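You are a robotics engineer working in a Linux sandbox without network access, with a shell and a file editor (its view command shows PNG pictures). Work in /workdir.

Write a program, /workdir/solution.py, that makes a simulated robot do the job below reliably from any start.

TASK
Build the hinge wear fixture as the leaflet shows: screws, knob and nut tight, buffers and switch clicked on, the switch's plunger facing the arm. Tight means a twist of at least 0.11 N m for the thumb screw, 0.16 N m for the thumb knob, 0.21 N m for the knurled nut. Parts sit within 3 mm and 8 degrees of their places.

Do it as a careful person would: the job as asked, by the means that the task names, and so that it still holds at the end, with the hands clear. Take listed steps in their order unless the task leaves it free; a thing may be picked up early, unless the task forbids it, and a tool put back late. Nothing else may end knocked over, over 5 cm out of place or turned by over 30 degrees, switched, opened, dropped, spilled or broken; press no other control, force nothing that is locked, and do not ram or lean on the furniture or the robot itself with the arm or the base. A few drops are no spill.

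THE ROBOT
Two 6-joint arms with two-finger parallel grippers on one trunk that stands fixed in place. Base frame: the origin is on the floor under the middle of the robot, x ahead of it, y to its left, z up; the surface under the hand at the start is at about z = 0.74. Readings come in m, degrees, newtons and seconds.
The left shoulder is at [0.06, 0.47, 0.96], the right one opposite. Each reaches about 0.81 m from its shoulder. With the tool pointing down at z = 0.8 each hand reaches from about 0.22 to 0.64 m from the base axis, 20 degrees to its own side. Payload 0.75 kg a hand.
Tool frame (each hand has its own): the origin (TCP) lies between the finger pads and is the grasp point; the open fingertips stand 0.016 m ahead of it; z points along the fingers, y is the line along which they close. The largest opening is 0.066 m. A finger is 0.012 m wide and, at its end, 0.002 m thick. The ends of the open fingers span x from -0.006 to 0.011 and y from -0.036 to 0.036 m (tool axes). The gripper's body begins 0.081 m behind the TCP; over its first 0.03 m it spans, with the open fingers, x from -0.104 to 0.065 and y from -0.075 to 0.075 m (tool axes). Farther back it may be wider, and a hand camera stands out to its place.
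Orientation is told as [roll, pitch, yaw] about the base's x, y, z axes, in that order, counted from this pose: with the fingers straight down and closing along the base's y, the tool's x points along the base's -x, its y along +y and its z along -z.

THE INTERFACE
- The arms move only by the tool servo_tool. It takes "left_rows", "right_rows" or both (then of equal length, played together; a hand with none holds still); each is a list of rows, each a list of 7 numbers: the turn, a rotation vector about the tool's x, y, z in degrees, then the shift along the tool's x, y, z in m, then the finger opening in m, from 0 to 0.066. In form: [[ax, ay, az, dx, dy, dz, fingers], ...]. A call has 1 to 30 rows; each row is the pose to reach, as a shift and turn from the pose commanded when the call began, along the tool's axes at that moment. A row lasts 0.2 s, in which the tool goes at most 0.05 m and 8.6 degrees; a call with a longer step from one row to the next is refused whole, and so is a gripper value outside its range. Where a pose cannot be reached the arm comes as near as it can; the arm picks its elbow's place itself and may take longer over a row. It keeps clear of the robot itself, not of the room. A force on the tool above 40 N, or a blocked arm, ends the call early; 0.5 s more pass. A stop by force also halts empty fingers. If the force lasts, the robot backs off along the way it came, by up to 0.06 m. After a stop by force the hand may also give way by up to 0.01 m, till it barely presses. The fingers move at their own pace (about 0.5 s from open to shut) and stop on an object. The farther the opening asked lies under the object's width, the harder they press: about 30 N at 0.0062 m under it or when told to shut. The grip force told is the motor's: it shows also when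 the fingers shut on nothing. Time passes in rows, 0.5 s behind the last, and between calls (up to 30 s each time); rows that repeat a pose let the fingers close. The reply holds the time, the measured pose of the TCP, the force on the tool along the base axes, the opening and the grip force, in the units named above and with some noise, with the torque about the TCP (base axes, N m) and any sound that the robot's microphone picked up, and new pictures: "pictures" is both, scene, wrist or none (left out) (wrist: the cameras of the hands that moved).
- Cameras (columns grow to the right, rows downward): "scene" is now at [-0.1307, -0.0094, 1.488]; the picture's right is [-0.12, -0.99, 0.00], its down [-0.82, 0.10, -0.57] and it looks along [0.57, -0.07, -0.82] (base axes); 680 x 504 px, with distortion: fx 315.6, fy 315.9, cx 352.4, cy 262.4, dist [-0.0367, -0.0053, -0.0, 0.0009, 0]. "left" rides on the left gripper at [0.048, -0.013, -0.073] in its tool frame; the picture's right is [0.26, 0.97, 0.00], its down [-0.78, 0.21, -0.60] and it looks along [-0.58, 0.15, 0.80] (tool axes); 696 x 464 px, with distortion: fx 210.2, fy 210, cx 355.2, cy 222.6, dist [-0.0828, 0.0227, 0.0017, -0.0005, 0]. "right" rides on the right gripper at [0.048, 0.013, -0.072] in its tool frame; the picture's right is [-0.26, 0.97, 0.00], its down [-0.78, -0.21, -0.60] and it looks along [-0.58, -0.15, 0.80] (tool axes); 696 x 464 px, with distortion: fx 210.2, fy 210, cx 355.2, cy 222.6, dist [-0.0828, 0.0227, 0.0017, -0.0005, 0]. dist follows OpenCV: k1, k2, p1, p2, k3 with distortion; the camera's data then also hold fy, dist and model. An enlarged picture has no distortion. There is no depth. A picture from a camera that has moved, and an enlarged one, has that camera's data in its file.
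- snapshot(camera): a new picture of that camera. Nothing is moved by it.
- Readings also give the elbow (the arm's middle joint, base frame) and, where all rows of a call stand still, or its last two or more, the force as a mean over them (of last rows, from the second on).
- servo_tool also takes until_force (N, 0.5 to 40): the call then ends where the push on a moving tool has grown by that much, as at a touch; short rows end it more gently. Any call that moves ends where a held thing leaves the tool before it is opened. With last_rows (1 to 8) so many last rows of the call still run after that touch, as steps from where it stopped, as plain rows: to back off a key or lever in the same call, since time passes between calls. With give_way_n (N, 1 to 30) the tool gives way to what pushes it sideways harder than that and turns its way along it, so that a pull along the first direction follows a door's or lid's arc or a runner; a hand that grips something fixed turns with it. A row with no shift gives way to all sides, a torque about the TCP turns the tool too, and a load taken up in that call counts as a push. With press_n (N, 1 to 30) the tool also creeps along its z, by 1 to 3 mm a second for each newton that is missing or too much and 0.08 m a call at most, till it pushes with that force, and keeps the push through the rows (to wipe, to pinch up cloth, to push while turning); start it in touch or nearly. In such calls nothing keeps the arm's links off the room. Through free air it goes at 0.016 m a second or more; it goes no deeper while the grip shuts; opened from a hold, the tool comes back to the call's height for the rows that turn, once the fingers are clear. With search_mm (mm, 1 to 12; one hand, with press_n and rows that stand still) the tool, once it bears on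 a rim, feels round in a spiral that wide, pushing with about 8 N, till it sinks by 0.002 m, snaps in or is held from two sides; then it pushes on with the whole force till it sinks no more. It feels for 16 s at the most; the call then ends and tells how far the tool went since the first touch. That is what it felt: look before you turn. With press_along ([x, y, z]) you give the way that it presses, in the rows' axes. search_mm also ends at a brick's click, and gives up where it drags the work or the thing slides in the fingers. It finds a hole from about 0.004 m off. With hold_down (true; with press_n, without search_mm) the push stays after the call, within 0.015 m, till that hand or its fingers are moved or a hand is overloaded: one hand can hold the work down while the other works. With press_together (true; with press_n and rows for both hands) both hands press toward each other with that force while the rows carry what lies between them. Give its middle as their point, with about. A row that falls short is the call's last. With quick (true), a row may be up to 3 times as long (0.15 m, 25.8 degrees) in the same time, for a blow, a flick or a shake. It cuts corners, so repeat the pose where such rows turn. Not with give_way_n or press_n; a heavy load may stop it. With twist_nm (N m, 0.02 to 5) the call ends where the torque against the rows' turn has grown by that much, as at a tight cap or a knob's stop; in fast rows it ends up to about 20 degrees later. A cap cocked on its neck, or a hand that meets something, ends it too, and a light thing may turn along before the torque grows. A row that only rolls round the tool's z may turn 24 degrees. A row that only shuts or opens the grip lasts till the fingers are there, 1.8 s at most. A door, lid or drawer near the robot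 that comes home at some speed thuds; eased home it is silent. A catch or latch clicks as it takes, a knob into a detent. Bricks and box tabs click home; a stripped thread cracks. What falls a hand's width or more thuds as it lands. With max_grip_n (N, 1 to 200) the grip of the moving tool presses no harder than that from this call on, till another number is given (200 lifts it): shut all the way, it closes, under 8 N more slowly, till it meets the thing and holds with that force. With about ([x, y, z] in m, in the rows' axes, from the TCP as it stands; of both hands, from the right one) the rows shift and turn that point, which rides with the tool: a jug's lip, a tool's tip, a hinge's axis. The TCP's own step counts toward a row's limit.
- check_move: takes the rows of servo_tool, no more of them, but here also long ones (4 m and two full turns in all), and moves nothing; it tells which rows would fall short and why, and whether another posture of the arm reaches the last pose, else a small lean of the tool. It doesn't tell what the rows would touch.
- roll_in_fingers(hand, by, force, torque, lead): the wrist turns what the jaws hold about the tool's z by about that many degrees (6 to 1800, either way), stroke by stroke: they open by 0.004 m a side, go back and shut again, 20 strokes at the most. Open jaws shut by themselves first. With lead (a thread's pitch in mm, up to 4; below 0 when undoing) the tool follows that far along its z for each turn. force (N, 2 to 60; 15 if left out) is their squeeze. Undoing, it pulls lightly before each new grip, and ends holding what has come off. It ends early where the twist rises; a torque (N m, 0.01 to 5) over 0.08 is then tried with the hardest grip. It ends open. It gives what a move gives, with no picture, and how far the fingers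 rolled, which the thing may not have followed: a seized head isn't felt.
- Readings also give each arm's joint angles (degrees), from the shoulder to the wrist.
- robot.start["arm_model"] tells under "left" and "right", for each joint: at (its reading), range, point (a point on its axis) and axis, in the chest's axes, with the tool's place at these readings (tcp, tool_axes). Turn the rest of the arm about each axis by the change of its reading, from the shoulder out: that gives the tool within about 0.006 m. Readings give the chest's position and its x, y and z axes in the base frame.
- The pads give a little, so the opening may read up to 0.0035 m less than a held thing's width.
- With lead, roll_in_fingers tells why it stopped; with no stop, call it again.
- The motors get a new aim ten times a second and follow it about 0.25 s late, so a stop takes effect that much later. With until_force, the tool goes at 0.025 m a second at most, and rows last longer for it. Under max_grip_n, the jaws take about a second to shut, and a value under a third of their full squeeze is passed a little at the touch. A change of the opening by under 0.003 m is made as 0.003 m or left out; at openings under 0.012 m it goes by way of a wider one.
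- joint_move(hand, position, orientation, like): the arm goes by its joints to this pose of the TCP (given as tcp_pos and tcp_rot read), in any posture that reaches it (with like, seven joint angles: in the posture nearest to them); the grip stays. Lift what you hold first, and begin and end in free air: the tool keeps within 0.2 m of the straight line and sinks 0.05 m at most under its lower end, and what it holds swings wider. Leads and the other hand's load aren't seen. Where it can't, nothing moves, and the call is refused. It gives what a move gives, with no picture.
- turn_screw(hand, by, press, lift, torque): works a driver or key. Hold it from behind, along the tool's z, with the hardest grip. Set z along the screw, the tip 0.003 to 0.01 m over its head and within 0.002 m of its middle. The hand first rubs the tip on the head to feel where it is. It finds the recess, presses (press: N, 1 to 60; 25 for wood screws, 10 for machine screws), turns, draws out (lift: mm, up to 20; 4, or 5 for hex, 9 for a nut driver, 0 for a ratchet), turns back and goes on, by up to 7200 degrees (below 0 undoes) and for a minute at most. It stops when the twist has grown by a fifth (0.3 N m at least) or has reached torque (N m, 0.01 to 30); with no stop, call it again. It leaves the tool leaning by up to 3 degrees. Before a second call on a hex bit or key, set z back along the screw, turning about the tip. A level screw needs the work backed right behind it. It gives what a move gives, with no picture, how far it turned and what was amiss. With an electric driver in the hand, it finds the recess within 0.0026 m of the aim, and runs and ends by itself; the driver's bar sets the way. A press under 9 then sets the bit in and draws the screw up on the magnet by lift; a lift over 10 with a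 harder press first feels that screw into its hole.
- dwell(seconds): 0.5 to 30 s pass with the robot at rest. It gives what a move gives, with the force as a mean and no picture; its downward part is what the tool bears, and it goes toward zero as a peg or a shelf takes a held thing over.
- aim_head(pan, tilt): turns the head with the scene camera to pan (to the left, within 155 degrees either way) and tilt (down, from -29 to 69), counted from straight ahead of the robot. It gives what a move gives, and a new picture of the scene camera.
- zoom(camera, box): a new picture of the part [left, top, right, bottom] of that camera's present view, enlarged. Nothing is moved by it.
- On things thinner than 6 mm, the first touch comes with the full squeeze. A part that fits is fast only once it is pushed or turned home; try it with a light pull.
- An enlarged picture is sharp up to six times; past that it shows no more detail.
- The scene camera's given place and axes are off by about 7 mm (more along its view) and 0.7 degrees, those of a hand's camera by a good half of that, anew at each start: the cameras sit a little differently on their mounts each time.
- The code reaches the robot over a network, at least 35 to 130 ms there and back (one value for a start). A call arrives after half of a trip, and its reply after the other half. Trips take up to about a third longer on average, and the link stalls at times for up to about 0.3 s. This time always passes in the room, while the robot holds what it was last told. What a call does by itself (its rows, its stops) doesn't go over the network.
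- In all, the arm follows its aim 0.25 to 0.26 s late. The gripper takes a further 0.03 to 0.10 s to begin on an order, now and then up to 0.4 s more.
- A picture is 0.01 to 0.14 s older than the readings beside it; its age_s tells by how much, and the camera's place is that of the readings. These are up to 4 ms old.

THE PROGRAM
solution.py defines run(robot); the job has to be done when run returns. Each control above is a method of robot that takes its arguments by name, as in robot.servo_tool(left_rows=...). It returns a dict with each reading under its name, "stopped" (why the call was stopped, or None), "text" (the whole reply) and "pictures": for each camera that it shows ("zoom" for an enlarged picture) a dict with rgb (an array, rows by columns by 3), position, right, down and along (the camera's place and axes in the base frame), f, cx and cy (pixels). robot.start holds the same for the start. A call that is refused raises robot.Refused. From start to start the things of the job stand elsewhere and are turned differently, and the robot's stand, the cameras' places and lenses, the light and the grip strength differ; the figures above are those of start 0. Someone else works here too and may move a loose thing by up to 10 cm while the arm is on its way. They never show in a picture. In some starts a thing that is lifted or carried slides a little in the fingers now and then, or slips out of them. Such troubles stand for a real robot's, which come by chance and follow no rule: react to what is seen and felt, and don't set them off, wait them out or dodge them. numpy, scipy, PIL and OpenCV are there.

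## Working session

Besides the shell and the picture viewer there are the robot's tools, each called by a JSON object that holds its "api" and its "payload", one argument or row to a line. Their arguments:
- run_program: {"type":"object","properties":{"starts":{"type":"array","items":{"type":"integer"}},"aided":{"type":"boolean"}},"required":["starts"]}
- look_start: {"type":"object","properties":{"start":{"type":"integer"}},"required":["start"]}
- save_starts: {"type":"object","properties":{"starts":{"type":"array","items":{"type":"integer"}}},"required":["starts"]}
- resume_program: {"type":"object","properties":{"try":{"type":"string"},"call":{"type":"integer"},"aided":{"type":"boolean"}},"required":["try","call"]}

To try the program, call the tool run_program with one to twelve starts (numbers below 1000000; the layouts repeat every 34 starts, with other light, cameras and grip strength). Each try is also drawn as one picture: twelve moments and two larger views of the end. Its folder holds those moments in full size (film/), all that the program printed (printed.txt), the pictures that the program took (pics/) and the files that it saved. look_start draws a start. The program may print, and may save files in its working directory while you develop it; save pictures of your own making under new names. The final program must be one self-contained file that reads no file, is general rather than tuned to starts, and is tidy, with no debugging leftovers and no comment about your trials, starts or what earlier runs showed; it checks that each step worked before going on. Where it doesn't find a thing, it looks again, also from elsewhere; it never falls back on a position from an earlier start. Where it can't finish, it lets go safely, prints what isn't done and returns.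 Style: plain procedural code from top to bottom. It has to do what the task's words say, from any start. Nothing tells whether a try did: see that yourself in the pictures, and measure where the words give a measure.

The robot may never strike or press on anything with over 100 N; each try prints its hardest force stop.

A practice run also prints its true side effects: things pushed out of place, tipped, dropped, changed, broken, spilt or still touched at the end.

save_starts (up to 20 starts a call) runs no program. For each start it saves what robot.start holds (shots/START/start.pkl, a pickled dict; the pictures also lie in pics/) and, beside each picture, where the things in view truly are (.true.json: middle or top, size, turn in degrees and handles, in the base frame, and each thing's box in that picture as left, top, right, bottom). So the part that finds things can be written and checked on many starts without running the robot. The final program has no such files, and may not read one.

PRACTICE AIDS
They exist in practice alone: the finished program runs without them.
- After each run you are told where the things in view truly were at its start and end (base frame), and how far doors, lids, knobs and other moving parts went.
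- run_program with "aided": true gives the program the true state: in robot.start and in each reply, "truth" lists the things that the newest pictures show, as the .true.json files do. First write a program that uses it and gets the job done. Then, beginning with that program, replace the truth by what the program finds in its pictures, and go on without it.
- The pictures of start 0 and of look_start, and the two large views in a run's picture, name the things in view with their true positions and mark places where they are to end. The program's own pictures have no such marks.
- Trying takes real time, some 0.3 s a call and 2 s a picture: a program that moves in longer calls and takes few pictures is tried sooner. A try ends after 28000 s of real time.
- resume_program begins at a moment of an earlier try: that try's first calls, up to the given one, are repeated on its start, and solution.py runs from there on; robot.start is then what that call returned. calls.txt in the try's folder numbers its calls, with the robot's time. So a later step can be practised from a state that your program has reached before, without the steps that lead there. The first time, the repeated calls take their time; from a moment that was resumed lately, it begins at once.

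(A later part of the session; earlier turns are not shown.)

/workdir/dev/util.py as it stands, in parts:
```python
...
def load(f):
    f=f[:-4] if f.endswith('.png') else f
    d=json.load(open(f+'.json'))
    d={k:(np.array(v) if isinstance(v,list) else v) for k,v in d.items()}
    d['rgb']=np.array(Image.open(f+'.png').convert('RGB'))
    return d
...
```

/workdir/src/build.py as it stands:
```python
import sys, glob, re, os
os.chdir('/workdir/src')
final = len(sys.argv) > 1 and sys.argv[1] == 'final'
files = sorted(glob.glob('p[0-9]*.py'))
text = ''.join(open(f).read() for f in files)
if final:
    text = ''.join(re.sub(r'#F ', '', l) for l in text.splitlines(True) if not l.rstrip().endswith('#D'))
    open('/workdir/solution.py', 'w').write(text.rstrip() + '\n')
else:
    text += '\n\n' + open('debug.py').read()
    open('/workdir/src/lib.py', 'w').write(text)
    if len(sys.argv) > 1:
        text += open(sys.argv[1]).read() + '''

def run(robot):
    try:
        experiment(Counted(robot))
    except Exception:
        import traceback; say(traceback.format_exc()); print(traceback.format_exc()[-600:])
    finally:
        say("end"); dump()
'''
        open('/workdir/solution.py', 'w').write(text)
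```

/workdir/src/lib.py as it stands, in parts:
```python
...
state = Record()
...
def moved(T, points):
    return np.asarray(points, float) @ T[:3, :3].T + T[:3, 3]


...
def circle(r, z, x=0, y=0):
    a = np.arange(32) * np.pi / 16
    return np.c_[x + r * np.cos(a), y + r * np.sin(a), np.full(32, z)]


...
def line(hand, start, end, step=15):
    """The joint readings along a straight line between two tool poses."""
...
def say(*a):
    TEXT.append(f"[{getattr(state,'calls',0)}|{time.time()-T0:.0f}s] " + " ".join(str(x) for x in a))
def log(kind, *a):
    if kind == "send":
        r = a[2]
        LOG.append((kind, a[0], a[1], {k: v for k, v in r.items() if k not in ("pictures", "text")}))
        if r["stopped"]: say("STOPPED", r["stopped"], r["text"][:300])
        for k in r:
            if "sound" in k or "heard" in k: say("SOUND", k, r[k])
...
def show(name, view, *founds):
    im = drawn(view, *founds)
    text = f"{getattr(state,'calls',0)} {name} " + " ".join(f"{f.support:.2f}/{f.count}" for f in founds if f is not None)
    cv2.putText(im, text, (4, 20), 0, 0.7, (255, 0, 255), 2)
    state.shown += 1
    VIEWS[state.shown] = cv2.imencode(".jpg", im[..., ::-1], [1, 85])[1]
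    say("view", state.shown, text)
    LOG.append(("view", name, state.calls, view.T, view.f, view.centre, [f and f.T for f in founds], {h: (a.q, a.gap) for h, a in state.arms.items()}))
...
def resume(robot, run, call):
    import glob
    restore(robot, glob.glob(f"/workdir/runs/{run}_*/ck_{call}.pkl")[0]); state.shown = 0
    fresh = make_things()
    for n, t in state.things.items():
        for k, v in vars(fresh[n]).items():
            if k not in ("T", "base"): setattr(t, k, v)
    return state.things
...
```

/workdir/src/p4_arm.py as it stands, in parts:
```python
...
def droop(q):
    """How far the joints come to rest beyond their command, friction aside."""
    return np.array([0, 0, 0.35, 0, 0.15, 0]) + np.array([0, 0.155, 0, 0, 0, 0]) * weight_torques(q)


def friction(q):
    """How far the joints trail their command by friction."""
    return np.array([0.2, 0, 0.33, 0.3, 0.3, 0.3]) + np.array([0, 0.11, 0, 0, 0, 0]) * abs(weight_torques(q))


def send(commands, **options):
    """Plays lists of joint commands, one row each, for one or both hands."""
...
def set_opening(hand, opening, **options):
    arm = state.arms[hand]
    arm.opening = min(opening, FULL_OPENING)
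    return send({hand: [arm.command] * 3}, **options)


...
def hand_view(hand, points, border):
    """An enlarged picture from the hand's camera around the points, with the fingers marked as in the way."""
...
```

```bash
cd /workdir; cut -c1-300 runs/018_start0/say.txt; python - <<'E'
import pickle,numpy as np,cv2
D=np.array(pickle.load(open('/workdir/runs/018_start0/id.pkl','rb')))
im=np.full((600,1500,3),255,np.uint8)
for j in range(6):
    ox,oy=(j%3)*500+250,(j//3)*300+150; s=230/np.abs(D[:,0,j]).max()
    cv2.line(im,(ox-240,oy),(ox+240,oy),(0,0,0)); cv2.line(im,(ox,oy-140),(ox,oy+140),(0,0,0))
    for t in np.arange(-2,2.01,0.1):
        if abs(t*s)<240: cv2.line(im,(int(ox+t*s),oy-3),(int(ox+t*s),oy+3),(0,0,0))
        if abs(t*s)<140: cv2.line(im,(ox-3,int(oy+t*s)),(ox+3,int(oy+t*s)),(0,0,0))
    for a,b in zip(D[:,0,j],D[:,1,j]): cv2.circle(im,(int(ox+a*s),int(oy-b*s)),2,(255,0,0),-1)
    cv2.putText(im,f'J{j+1}',(ox-230,oy-120),0,0.7,(0,0,255),2)
cv2.imwrite('/tmp/m.png',im)
E
```

```text
[245|60s] view 1 245 spot second screw 0.59/202
[245|60s] spot [-0.59 -0.39 -1.2 ] [ 0.02 -0.1   0.  ]
[247|61s] [ 0.6  -0.44 15.05]
[248|62s] [ 0.51 -0.46  0.39]
[249|62s] [-0.08  0.18  0.28]
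[249|62s] checkpoint over 249
[252|67s] 0 [ 1.94  1.11 -0.27] lag 0.34 [-2.0, 1.1, 1.0] [-0.12, -0.26, 0.03] 17.5
[254|68s] view 2 254 rolled 0.66/262
[254|68s] [ 0.11 -0.32 -0.    0.51 -0.91  6.01]
[257|72s] 1 [ 1.88  0.75 -0.02] lag 0.2 [-1.7, 1.5, 0.2] [-0.3, -0.15, 0.09] 17.5
[261|78s] 2 [ 2.14  1.08 -0.35] lag 0.21 [4.1, -4.8, -1.4] [0.01, -0.04, 0.03] 17.5
[265|83s] 3 [1.93 1.92 0.31] lag 0.3 [-10.9, 8.6, -0.2] [-0.25, -0.27, 0.03] 17.5
[269|89s] 4 [ 2.07  1.21 -0.03] lag 0.12 [2.8, -1.8, -0.7] [0.09, 0.01, 0.0] 17.5
[273|94s] 5 [ 1.92  1.23 -0.38] lag 0.01 [5.4, -3.7, 0.3] [0.17, 0.05, 0.04] 17.5
[275|96s] view 3 275 rolled 0.60/261
[275|96s] [ 0.23 -0.67 -0.02  0.5  -0.88  4.86]
[278|100s] 6 [2.13 0.96 0.34] lag 0.32 [-4.0, 3.0, -1.0] [-0.29, -0.25, 0.06] 17.5
[282|106s] 7 [2.05 1.2  0.38] lag 0.33 [4.0, -2.5, 0.8] [0.16, 0.11, 0.01] 17.3
[286|112s] 8 [ 1.83  1.27 -0.21] lag 0.42 [-9.3, 6.9, 0.8] [-0.3, -0.15, 0.03] 17.5
[290|118s] 9 [ 1.8   1.54 -0.78] lag 0.42 [-0.3, 0.1, 0.4] [-0.03, -0.1, 0.03] 17.5
[294|123s] 10 [1.87 0.89 0.28] lag 0.11 [-4.2, 2.4, -0.6] [-0.14, -0.28, 0.01] 17.5
[296|125s] view 4 296 rolled 0.63/256
[296|125s] [ 0.29 -0.79 -0.02  0.94 -0.95  3.74]
[299|130s] 11 [ 1.89  0.95 -0.02] lag 0.21 [1.7, -1.2, 0.4] [0.06, 0.03, 0.0] 17.5
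[303|135s] 12 [ 1.92  0.53 -0.06] lag 0.3 [-4.3, 3.5, 0.1] [-0.26, -0.11, 0.06] 17.5
[307|140s] 13 [1.82 0.48 0.76] lag 0.31 [-4.2, 2.2, 0.0] [-0.3, -0.2, 0.07] 17.5
[311|146s] 14 [1.72 0.61 1.08] lag 0.21 [-6.2, 4.0, -0.3] [-0.28, -0.1, 0.05] 17.3
[315|152s] 15 [1.5  0.36 0.93] lag 0.34 [-7.9, 5.3, -0.4] [-0.25, -0.16, 0.07] 17.5
[317|154s] view 5 317 rolled 0.63/255
[317|154s] [ 0.36 -0.89 -0.01  1.04 -1.12  2.9 ]
[320|159s] 16 [1.64 0.75 1.07] lag 0.1 [7.0, -5.8, -0.7] [0.15, 0.1, 0.0] 17.5
[324|165s] 17 [1.51 0.44 0.26] lag 0.09 [-9.1, 5.9, 0.6] [-0.19, -0.07, 0.06] 17.5
[328|170s] 18 [1.65 0.61 0.01] lag 0.0 [-6.6, 5.1, 0.7] [-0.27, -0.1, 0.07] 17.3
[332|176s] 19 [1.59 0.27 0.33] lag 0.19 [-3.5, 2.7, 0.5] [-0.1, 0.11, 0.05] 17.3
[336|181s] 20 [1.71 1.1  0.44] lag 0.02 [-4.8, 3.3, -0.7] [0.04, -0.02, 0.05] 17.5
[338|182s] view 6 338 rolled 0.62/250
[338|182s] [ 0.32 -0.95  0.    1.08 -1.05  1.69]
[341|187s] 21 [ 1.38 -0.06  1.15] lag 0.25 [-1.0, 0.2, 0.2] [-0.07, -0.2, 0.01] 17.5
[345|192s] 22 [1.25 0.1  1.67] lag 0.44 [-7.3, 3.8, -0.2] [-0.24, -0.09, 0.06] 17.5
[349|199s] 23 [ 1.29 -0.3   0.39] lag 0.21 [-8.8, 7.0, 0.6] [-0.25, -0.04, 0.08] 17.3
[353|204s] 24 [ 1.18 -0.36  0.26] lag 0.19 [-0.5, -0.1, -0.2] [-0.03, 0.18, 0.09] 17.3
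[357|210s] 25 [1.06 0.12 1.19] lag 0.21 [-0.8, -0.7, -0.5] [-0.01, -0.21, -0.01] 17.5
[359|211s] view 7 359 rolled 0.60/248
[359|211s] [ 0.36 -1.    0.    1.2  -1.47  0.93]
[362|216s] 26 [ 1.04 -0.04  1.35] lag 0.1 [0.6, -0.4, -0.1] [-0.11, 0.01, 0.03] 17.5
[366|221s] 27 [ 1.06 -0.02  1.31] lag 0.08 [-3.9, 2.9, -0.2] [-0.19, 0.01, 0.07] 17.5
[370|227s] 28 [ 1.17 -0.27  2.7 ] lag 0.15 [-2.4, 2.6, 0.8] [-0.03, -0.17, 0.01] 17.3
[374|233s] 29 [ 1.   -0.76  2.42] lag 0.87 [-2.3, 2.4, 0.6] [-0.19, 0.0, 0.13] 17.3
[378|238s] STOPPED stopped in row 5 (left hand): the torque grew by the amount asked; the commanded pose is now the measured one time: 585.9
left_tcp_pos: [0.4858, 0.1248, 0.815]
left_tcp_rot: [-1.8, 0.6, -67.1]
left_force: [-2.1, 1.7, -0.4]
left_wrist_torque: [-0.06, -0.01, -0.15]
left_finger_gap: 0.0173
left_finger_force: 29.8
left_joint angles: [38.6, 49.9, 0.0, 58.2, 1.3, 73.3, -28.9]
left_elbow: [0.269, 0.3032, 1.1079]
r
[378|238s] 30 [ 0.27 -0.16  1.82] lag 33.1 [-2.1, 1.7, -0.4] [-0.06, -0.01, -0.15] 17.3
[378|238s]   -> stopped in row 5 (left hand): the torque grew by the amount asked; the commanded pose is now the measured one | time: 585.9 / left_force: [-2.1, 1.7, -0.4] / left_wrist_torque: [-0.06, -0.01, -0.15] / left_finger_gap: 0.0173 / left_finger_force: 29.8 / left joints allow a turn about 
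[378|238s] checkpoint rolled 378
[378|238s] end
```

View /tmp/m.png

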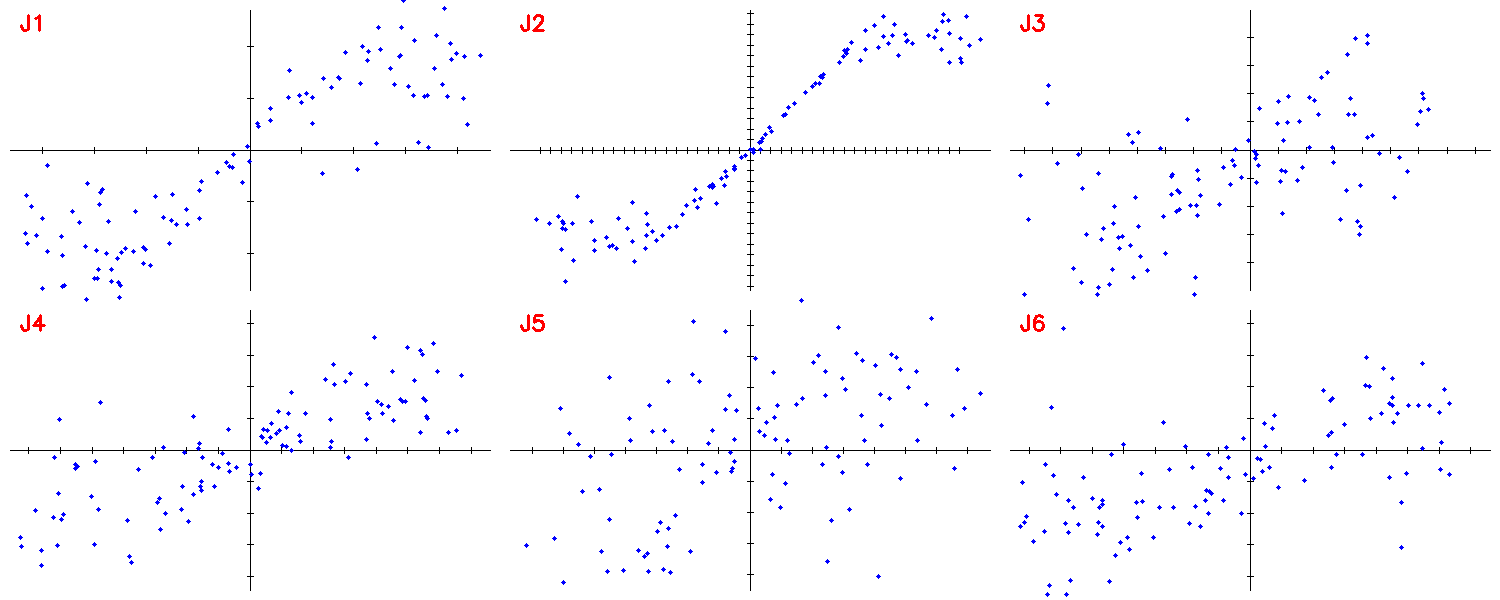

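```bash
cd /workdir/src; python - <<'E'
s=open('p4_arm.py').read()
s=s.replace("np.array([0, 0, 0.35, 0, 0.15, 0]) + np.array([0, 0.155, 0, 0, 0, 0])","np.array([0, 0, 0.42, 0, 0.18, 0]) + np.array([0, 0.145, 0, 0, 0, 0])")
s=s.replace("np.array([0.2, 0, 0.33, 0.3, 0.3, 0.3]) + np.array([0, 0.11, 0, 0, 0, 0])","np.array([0.16, 0, 0.24, 0.22, 0.25, 0.22]) + np.array([0, 0.105, 0, 0, 0, 0])")
open('p4_arm.py','w').write(s)
E
cat > x7.py <<'E'
def experiment(robot):
    th = resume(robot, "018", 378)
    screw = th["second screw"]; hand = "left"; arm = state.arms[hand]
    q = arm.q - droop(arm.q); a = q.copy(); a[5] = -10
    set_opening(hand, 26)
    send({hand: list(np.linspace(arm.command, a, 5)[1:]) + [a]})
    set_opening(hand, 0)
    for k in range(1, 40):
        b = a + [0, 0, 0, 0, 0, 1.5 * k]
        r = send({hand: [b] * 3})
        say(1.5 * k, "lag", round(b[5] - arm.q[5], 2), r[hand + "_wrist_torque"], round(arm.gap, 1), [l for l in r["text"].split("\n") if "_" not in l and ":" in l and not l.startswith(("time", "left j", "right j", "chest", "head"))])
        if k % 8 == 1: show("turn", hand_view(hand, moved(screw.T, screw.cloud), 5))
E
python build.py x7.py
```

```text
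(no output)
```

{"api": "resume_program", "payload": {
  "try": "018_start0",
  "call": 378
}}

```text
start 0: the program ran to its end; ended at 588 s after 2 calls; force stops 0; side effects: none; picture: runs/019_start0/film.png
truly, at the start (base frame, m): hinge fixture middle [0.505, 0.0, 0.775], turned -90.0 degrees; pin bracket middle [0.723, 0.274, 0.782], turned 116.0 degrees; thrust washer middle [0.37, 0.395, 0.758], turned -90.0 degrees; thrust bearing middle [0.426, 0.203, 0.755], turned -131.0 degrees; door arm middle [0.347, 0.059, 0.772], turned -68.0 degrees; flanged bush middle [0.31, 0.323, 0.749], turned -44.0 degrees; spacer sleeve middle [0.36, 0.469, 0.75], turned 175.0 degrees; top washer middle [0.37, 0.335, 0.758], turned -90.0 degrees; black load disc middle [0.499, -0.228, 0.746], turned -46.0 degrees; silver load disc middle [0.471, -0.461, 0.746], turned -124.0 degrees; gold load disc middle [0.32, -0.371, 0.746], turned 136.0 degrees; thumb screw middle [0.498, 0.379, 0.749], turned 20.0 degrees; thumb screw middle [0.301, 0.249, 0.749], turned -125.0 degrees; thumb knob middle [0.316, 0.196, 0.748], turned 75.0 degrees; knurled nut middle [0.319, -0.123, 0.748], turned -90.0 degrees; count switch middle [0.444, -0.362, 0.753], turned 4.0 degrees
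truly, at the end (base frame, m): hinge fixture middle [0.505, -0.001, 0.775], turned -90.0 degrees; pin bracket middle [0.505, 0.097, 0.822], turned -90.0 degrees; thrust washer middle [0.37, 0.395, 0.758], turned -90.0 degrees; thrust bearing middle [0.426, 0.203, 0.755], turned -131.0 degrees; door arm middle [0.347, 0.059, 0.772], turned -68.0 degrees; flanged bush middle [0.31, 0.323, 0.749], turned -44.0 degrees; spacer sleeve middle [0.36, 0.469, 0.75], turned 175.0 degrees; top washer middle [0.37, 0.335, 0.758], turned -90.0 degrees; black load disc middle [0.499, -0.228, 0.746], turned -46.0 degrees; silver load disc middle [0.471, -0.461, 0.746], turned -124.0 degrees; gold load disc middle [0.32, -0.371, 0.746], turned 136.0 degrees; thumb screw middle [0.498, 0.379, 0.749], turned 20.0 degrees; thumb screw middle [0.484, 0.122, 0.787], turned 39.0 degrees; thumb knob middle [0.316, 0.196, 0.748], turned 75.0 degrees; knurled nut middle [0.319, -0.123, 0.748], turned -90.0 degrees; count switch middle [0.444, -0.362, 0.753], turned 4.0 degrees
mmand, a, 5)[1:]) + [a]})
    ~~~~^^^^^^^^^^^^^^^^^^^^^^^^^^^^^^^^^^^^^^^^^^^^^^^^^^^^^^^^
  File "solution.py", line 475, in send
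    reply = take_readings(state.robot.servo_tool(**rows, **options))
                          ~~~~~~~~~~~~~~~~~~~~~~^^^^^^^^^^^^^^^^^^^
  File "solution.py", line 1131, in call
    r = getattr(self.robot, name)(**k)
           ~~~~~~~~~~~~^^
Refused: row 1 steps farther than a row can; nothing moved
```

```bash
cd /workdir; cut -c1-200 runs/019_start0/say.txt
```

```text
[379|228s] Traceback (most recent call last):
  File "solution.py", line 1219, in run
    experiment(Counted(robot))
    ~~~~~~~~~~^^^^^^^^^^^^^^^^
  File "solution.py", line 1208, in experiment
    send({hand: list(np.linspace(arm.command, a, 5)[1:]) + [a]})
    ~~~~^^^^^^^^^^^^^^^^^^^^^^^^^^^^^^^^^^^^^^^^^^^^^^^^^^^^^^^^
  File "solution.py", line 475, in send
    reply = take_readings(state.robot.servo_tool(**rows, **options))
                          ~~~~~~~~~~~~~~~~~~~~~~^^^^^^^^^^^^^^^^^^^
  File "solution.py", line 1131, in call
    r = getattr(self.robot, name)(**k)
           ~~~~~~~~~~~~^^
Refused: row 1 steps farther than a row can; nothing moved

[379|228s] end
```

```bash
cd /workdir/src; sed -i 's/send({hand: list(np.linspace(arm.command, a, 5)\[1:\]) + \[a\]})/send({hand: spaced(hand, [a], 0.9) + [a]})/' x7.py; python build.py x7.py
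```

```text
(no output)
```

{"api": "resume_program", "payload": {
  "try": "018_start0",
  "call": 378
}}

```text
start 0: the program ran to its end; ended at 641 s after 47 calls; force stops 0; side effects: none; picture: runs/020_start0/film.png
truly, at the start (base frame, m): hinge fixture middle [0.505, 0.0, 0.775], turned -90.0 degrees; pin bracket middle [0.723, 0.274, 0.782], turned 116.0 degrees; thrust washer middle [0.37, 0.395, 0.758], turned -90.0 degrees; thrust bearing middle [0.426, 0.203, 0.755], turned -131.0 degrees; door arm middle [0.347, 0.059, 0.772], turned -68.0 degrees; flanged bush middle [0.31, 0.323, 0.749], turned -44.0 degrees; spacer sleeve middle [0.36, 0.469, 0.75], turned 175.0 degrees; top washer middle [0.37, 0.335, 0.758], turned -90.0 degrees; black load disc middle [0.499, -0.228, 0.746], turned -46.0 degrees; silver load disc middle [0.471, -0.461, 0.746], turned -124.0 degrees; gold load disc middle [0.32, -0.371, 0.746], turned 136.0 degrees; thumb screw middle [0.498, 0.379, 0.749], turned 20.0 degrees; thumb screw middle [0.301, 0.249, 0.749], turned -125.0 degrees; thumb knob middle [0.316, 0.196, 0.748], turned 75.0 degrees; knurled nut middle [0.319, -0.123, 0.748], turned -90.0 degrees; count switch middle [0.444, -0.362, 0.753], turned 4.0 degrees
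truly, at the end (base frame, m): hinge fixture middle [0.505, -0.001, 0.775], turned -90.0 degrees; pin bracket middle [0.505, 0.097, 0.822], turned -90.0 degrees; thrust washer middle [0.37, 0.395, 0.758], turned -90.0 degrees; thrust bearing middle [0.426, 0.203, 0.755], turned -131.0 degrees; door arm middle [0.347, 0.059, 0.772], turned -68.0 degrees; flanged bush middle [0.31, 0.323, 0.749], turned -44.0 degrees; spacer sleeve middle [0.36, 0.469, 0.75], turned 175.0 degrees; top washer middle [0.37, 0.335, 0.758], turned -90.0 degrees; black load disc middle [0.499, -0.228, 0.746], turned -46.0 degrees; silver load disc middle [0.471, -0.461, 0.746], turned -124.0 degrees; gold load disc middle [0.32, -0.371, 0.746], turned 136.0 degrees; thumb screw middle [0.498, 0.379, 0.749], turned 20.0 degrees; thumb screw middle [0.484, 0.122, 0.787], turned 38.0 degrees; thumb knob middle [0.316, 0.196, 0.748], turned 75.0 degrees; knurled nut middle [0.319, -0.123, 0.748], turned -90.0 degrees; count switch middle [0.444, -0.362, 0.753], turned 4.0 degrees
```

```bash
cd /workdir; cut -c1-200 runs/020_start0/say.txt
```

```text
[382|5s] 1.5 lag 1.14 [-0.02, 0.11, 0.03] 0.0 []
[383|6s] view 1 383 turn 
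[384|7s] 3.0 lag 1.4 [0.02, 0.11, 0.04] 0.0 []
[385|7s] 4.5 lag 1.6 [0.07, 0.21, 0.0] 0.0 []
[386|8s] 6.0 lag 1.28 [0.08, 0.25, 0.02] 0.0 []
[387|8s] 7.5 lag 1.25 [-0.08, -0.24, 0.01] 0.0 []
[388|9s] 9.0 lag 1.34 [-0.03, 0.09, 0.09] 0.0 []
[389|10s] 10.5 lag 1.26 [0.1, 0.24, 0.01] 0.0 []
[390|10s] 12.0 lag 1.51 [0.11, 0.19, 0.02] 0.0 []
[391|11s] 13.5 lag 0.89 [-0.06, -0.26, -0.02] 0.0 []
[392|12s] view 2 392 turn 
[393|12s] 15.0 lag 1.59 [0.07, 0.22, 0.0] 0.0 []
[394|13s] 16.5 lag 1.14 [0.06, 0.23, 0.04] 0.0 []
[395|13s] 18.0 lag 1.35 [-0.17, -0.04, 0.06] 0.0 []
[396|14s] 19.5 lag 1.66 [-0.21, -0.12, 0.05] 0.0 []
[397|15s] 21.0 lag 1.26 [-0.22, -0.12, 0.08] 0.0 []
[398|15s] 22.5 lag 1.31 [0.24, 0.16, -0.02] 0.0 []
[399|16s] 24.0 lag 1.56 [-0.17, -0.08, 0.05] 0.0 []
[400|16s] 25.5 lag 1.4 [-0.18, -0.13, 0.02] 0.0 []
[401|17s] view 3 401 turn 
[402|18s] 27.0 lag 1.34 [-0.18, -0.04, 0.07] 0.0 []
[403|18s] 28.5 lag 1.55 [-0.21, -0.08, 0.03] 0.0 []
[404|19s] 30.0 lag 1.46 [-0.17, -0.07, 0.04] 0.0 []
[405|19s] 31.5 lag 1.76 [-0.16, -0.1, 0.05] 0.0 []
[406|20s] 33.0 lag 1.42 [-0.14, -0.12, 0.05] 0.0 []
[407|21s] 34.5 lag 1.66 [-0.17, -0.08, 0.03] 0.0 []
[408|21s] 36.0 lag 1.43 [-0.08, 0.04, 0.03] 0.0 []
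[409|22s] 37.5 lag 1.22 [0.21, 0.09, -0.02] 0.0 []
[410|23s] view 4 410 turn 
[411|23s] 39.0 lag 1.42 [0.07, 0.24, 0.03] 0.0 []
[412|24s] 40.5 lag 1.5 [0.05, 0.22, 0.04] 0.0 []
[413|24s] 42.0 lag 1.73 [-0.06, 0.07, 0.03] 0.0 []
[414|25s] 43.5 lag 1.39 [-0.08, 0.08, 0.03] 0.0 []
[415|25s] 45.0 lag 0.94 [0.19, 0.15, -0.01] 0.0 []
[416|26s] 46.5 lag 1.69 [-0.08, 0.03, 0.04] 0.0 []
[417|26s] 48.0 lag 1.49 [-0.09, 0.04, 0.05] 0.0 []
[418|27s] 49.5 lag 1.54 [0.08, 0.19, 0.08] 0.0 []
[419|28s] view 5 419 turn 
[420|28s] 51.0 lag 1.55 [0.05, 0.17, 0.06] 0.0 []
[421|29s] 52.5 lag 1.24 [0.01, -0.12, 0.02] 0.0 []
[422|29s] 54.0 lag 1.1 [-0.08, -0.23, -0.02] 0.0 []
[423|30s] 55.5 lag 1.0 [-0.06, -0.23, -0.01] 0.0 []
[424|30s] 57.0 lag 1.03 [-0.07, -0.2, -0.01] 0.0 []
[425|31s] 58.5 lag 1.49 [-0.03, 0.11, 0.01] 0.0 []
[425|31s] end
```

```bash
cd /workdir; python - <<'E'
import pickle,numpy as np
np.set_printoptions(precision=2,suppress=True,linewidth=200)
for run,sl in (('018',slice(-4,None)),('020',slice(0,5))):
    for l in [l for l in pickle.load(open(f'/workdir/runs/{run}_start0/log.pkl','rb')) if l[0]=='send'][sl]:
        c,q=l[1]['left']; print(run,c,q-c,l[3]['left_tcp_pos'],l[3]['left_force'],l[3]['left_finger_gap'])
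E
```

```text
018 [-38.47  48.63  57.83  -1.17  73.17  62.  ] [-0.15  1.18  0.36 -0.16  0.38 -0.21] [0.4852, 0.1245, 0.8157] [1.0, -1.7, -0.4] 0.0264
018 [-38.47  48.63  57.83  -1.17  73.17 -10.  ] [-0.14  1.18  0.49 -0.    0.24  0.22] [0.4855, 0.1252, 0.815] [-5.1, 4.3, -1.4] 0.0264
018 [-38.47  48.63  57.83  -1.17  73.17 -10.  ] [-0.1   1.19  0.46  0.11  0.29 -0.03] [0.486, 0.1258, 0.8151] [-0.9, 0.5, 0.1] 0.0175
018 [-38.58  49.81  58.31  -1.31  73.29  28.9 ] [0. 0. 0. 0. 0. 0.] [0.4858, 0.1248, 0.815] [-2.1, 1.7, -0.4] 0.0173
020 [-38.58  49.81  58.31  -1.31  73.29  28.9 ] [-0.02 -0.02  0.   -0.    0.01 -0.91] [0.4857, 0.1247, 0.8152] [-1.4, 0.8, -0.1] 0.0264
020 [-38.6   48.47  57.89  -1.31  73.12 -10.  ] [ 0.07  0.97  0.21 -0.12 -0.27 -0.9 ] [0.4885, 0.1226, 0.8195] [12.8, -10.6, -4.0] 0.0264
020 [-38.6   48.47  57.89  -1.31  73.12 -10.  ] [ 0.07  0.95  0.17 -0.12 -0.23 -0.9 ] [0.4886, 0.1225, 0.82] [3.2, -2.6, -3.9] 0.0
020 [-38.6   48.47  57.89  -1.31  73.12  -8.5 ] [ 0.03  0.88  0.22 -0.   -0.25 -1.14] [0.4887, 0.1226, 0.8204] [8.7, -7.4, -4.1] 0.0
020 [-38.6   48.47  57.89  -1.31  73.12  -7.  ] [ 0.02  0.87  0.19  0.01 -0.22 -1.4 ] [0.4887, 0.1225, 0.8207] [9.4, -7.3, -3.7] 0.0
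```

```bash
cd /workdir/src; wc -l *.py; cat build.py; cat p1_geom.py
```

```text
    23 build.py
   110 debug.py
  1202 lib.py
   125 p1_geom.py
    81 p2_shapes.py
   148 p3_fit.py
   225 p4_arm.py
   121 p5_calib.py
   190 p6_plan.py
   200 p7_handle.py
    46 replay.py
    10 x1.py
    51 x2.py
    44 x3.py
    18 x4.py
    19 x5.py
    36 x6.py
    12 x7.py
  2661 total
import sys, glob, re, os
os.chdir('/workdir/src')
final = len(sys.argv) > 1 and sys.argv[1] == 'final'
files = sorted(glob.glob('p[0-9]*.py'))
text = ''.join(open(f).read() for f in files)
if final:
    text = ''.join(re.sub(r'#F ', '', l) for l in text.splitlines(True) if not l.rstrip().endswith('#D'))
    open('/workdir/solution.py', 'w').write(text.rstrip() + '\n')
else:
    text += '\n\n' + open('debug.py').read()
    open('/workdir/src/lib.py', 'w').write(text)
    if len(sys.argv) > 1:
        text += open(sys.argv[1]).read() + '''

def run(robot):
    try:
        experiment(Counted(robot))
    except Exception:
        import traceback; say(traceback.format_exc()); print(traceback.format_exc()[-600:])
    finally:
        say("end"); dump()
'''
        open('/workdir/solution.py', 'w').write(text)
"""Builds the hinge wear fixture.

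Lengths are in mm and angles in degrees. Poses are 4 x 4 matrices in the base frame, with z counted
from the table top. Things are found by fitting the outlines of their shapes to the pictures.
"""
from types import SimpleNamespace as Record

import cv2
import numpy as np
from scipy.spatial import ConvexHull
from scipy.spatial.transform import Rotation

TABLE_HEIGHT = 740.0
HANDS = ("left", "right")
state = Record()


class Trouble(Exception):
    """A step did not work."""


# ---------------------------------------------------------------------------------------- poses

def shift(x=0.0, y=0.0, z=0.0):
    x, y, z = np.broadcast_arrays(x, y, z)
    T = np.tile(np.eye(4), x.shape + (1, 1))
    T[..., 0, 3], T[..., 1, 3], T[..., 2, 3] = x, y, z
    return T


def turn(axis, angle):
    angle = np.radians(angle)
    i, j = {"x": (1, 2), "y": (2, 0), "z": (0, 1)}[axis]
    T = np.tile(np.eye(4), np.shape(angle) + (1, 1))
    T[..., i, i] = T[..., j, j] = np.cos(angle)
    T[..., j, i], T[..., i, j] = np.sin(angle), -np.sin(angle)
    return T


def pose(R, position):
    T = shift(*position)
    T[:3, :3] = R
    return T


inverse = np.linalg.inv
length = np.linalg.norm


def moved(T, points):
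    return np.asarray(points, float) @ T[:3, :3].T + T[:3, 3]


def from_twist(x):
    """The pose of a rotation vector and a shift."""
    return pose(Rotation.from_rotvec(x[:3], degrees=True).as_matrix(), x[3:])


def to_twist(T):
    return np.concatenate([Rotation.from_matrix(T[..., :3, :3]).as_rotvec(degrees=True), T[..., :3, 3]], -1)


def angle_between(a, b):
    return np.degrees(np.arctan2(length(np.cross(a, b), axis=-1), np.sum(a * b, -1)))


def lean(T):
    return angle_between(T[..., :3, 2], np.array([0, 0, 1.0]))


def heading(v):
    return np.degrees(np.arctan2(v[..., 1], v[..., 0]))


def wrapped(angle):
    return (angle + 180) % 360 - 180


def aligning(a, b):
    """The smallest rotation that takes the direction a to b."""
    axis = np.cross(a, b)
    return from_twist(np.r_[axis / max(length(axis), 1e-9) * angle_between(a, b), 0, 0, 0])


# --------------------------------------------------------------------------------------- shapes

def solid(points, seen=True, opaque=True):
    """A convex piece of a shape."""
    points = np.asarray(points, float)
    hull = ConvexHull(points)
    faces = hull.equations
    edges = [(corners[k - 1], corners[k - 2], f, others[k])
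             for f, (corners, others) in enumerate(zip(hull.simplices, hull.neighbors)) for k in range(3)
             if others[k] > f and faces[f, :3] @ faces[others[k], :3] < 1 - 1e-9]
    return Record(points=points, middle=points.mean(0), faces=faces, edges=np.array(edges), seen=seen,
                  opaque=opaque, planes=np.unique(faces.round(6), axis=0))


def mark(points, facing=1):
    """A closed line on a face that looks up or down, such as the rim of a hole."""
    return Record(points=points, middle=points.mean(0), planes=None, facing=facing, seen=True, opaque=False)


def box(x0, x1, y0, y1, z0, z1, bevel=0):
    if bevel:
        c = bevel
        return (box(x0, x1, y0 + c, y1 - c, z0 + c, z1 - c) + box(x0 + c, x1 - c, y0, y1, z0 + c, z1 - c)
                + box(x0 + c, x1 - c, y0 + c, y1 - c, z0, z1))
    return [(x, y, z) for x in (x0, x1) for y in (y0, y1) for z in (z0, z1)]


def circle(r, z, x=0, y=0):
    a = np.arange(32) * np.pi / 16
    return np.c_[x + r * np.cos(a), y + r * np.sin(a), np.full(32, z)]


def cylinder(r, z0, z1, bevel=0, x=0, y=0):
    rings = [(r - bevel, z0), (r, z0 + bevel), (r, z1 - bevel), (r - bevel, z1)] if bevel else [(r, z0), (r, z1)]
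    return np.vstack([circle(a, z, x, y) for a, z in rings])


def corners(shape):
    return np.vstack([piece.points for piece in shape])
```

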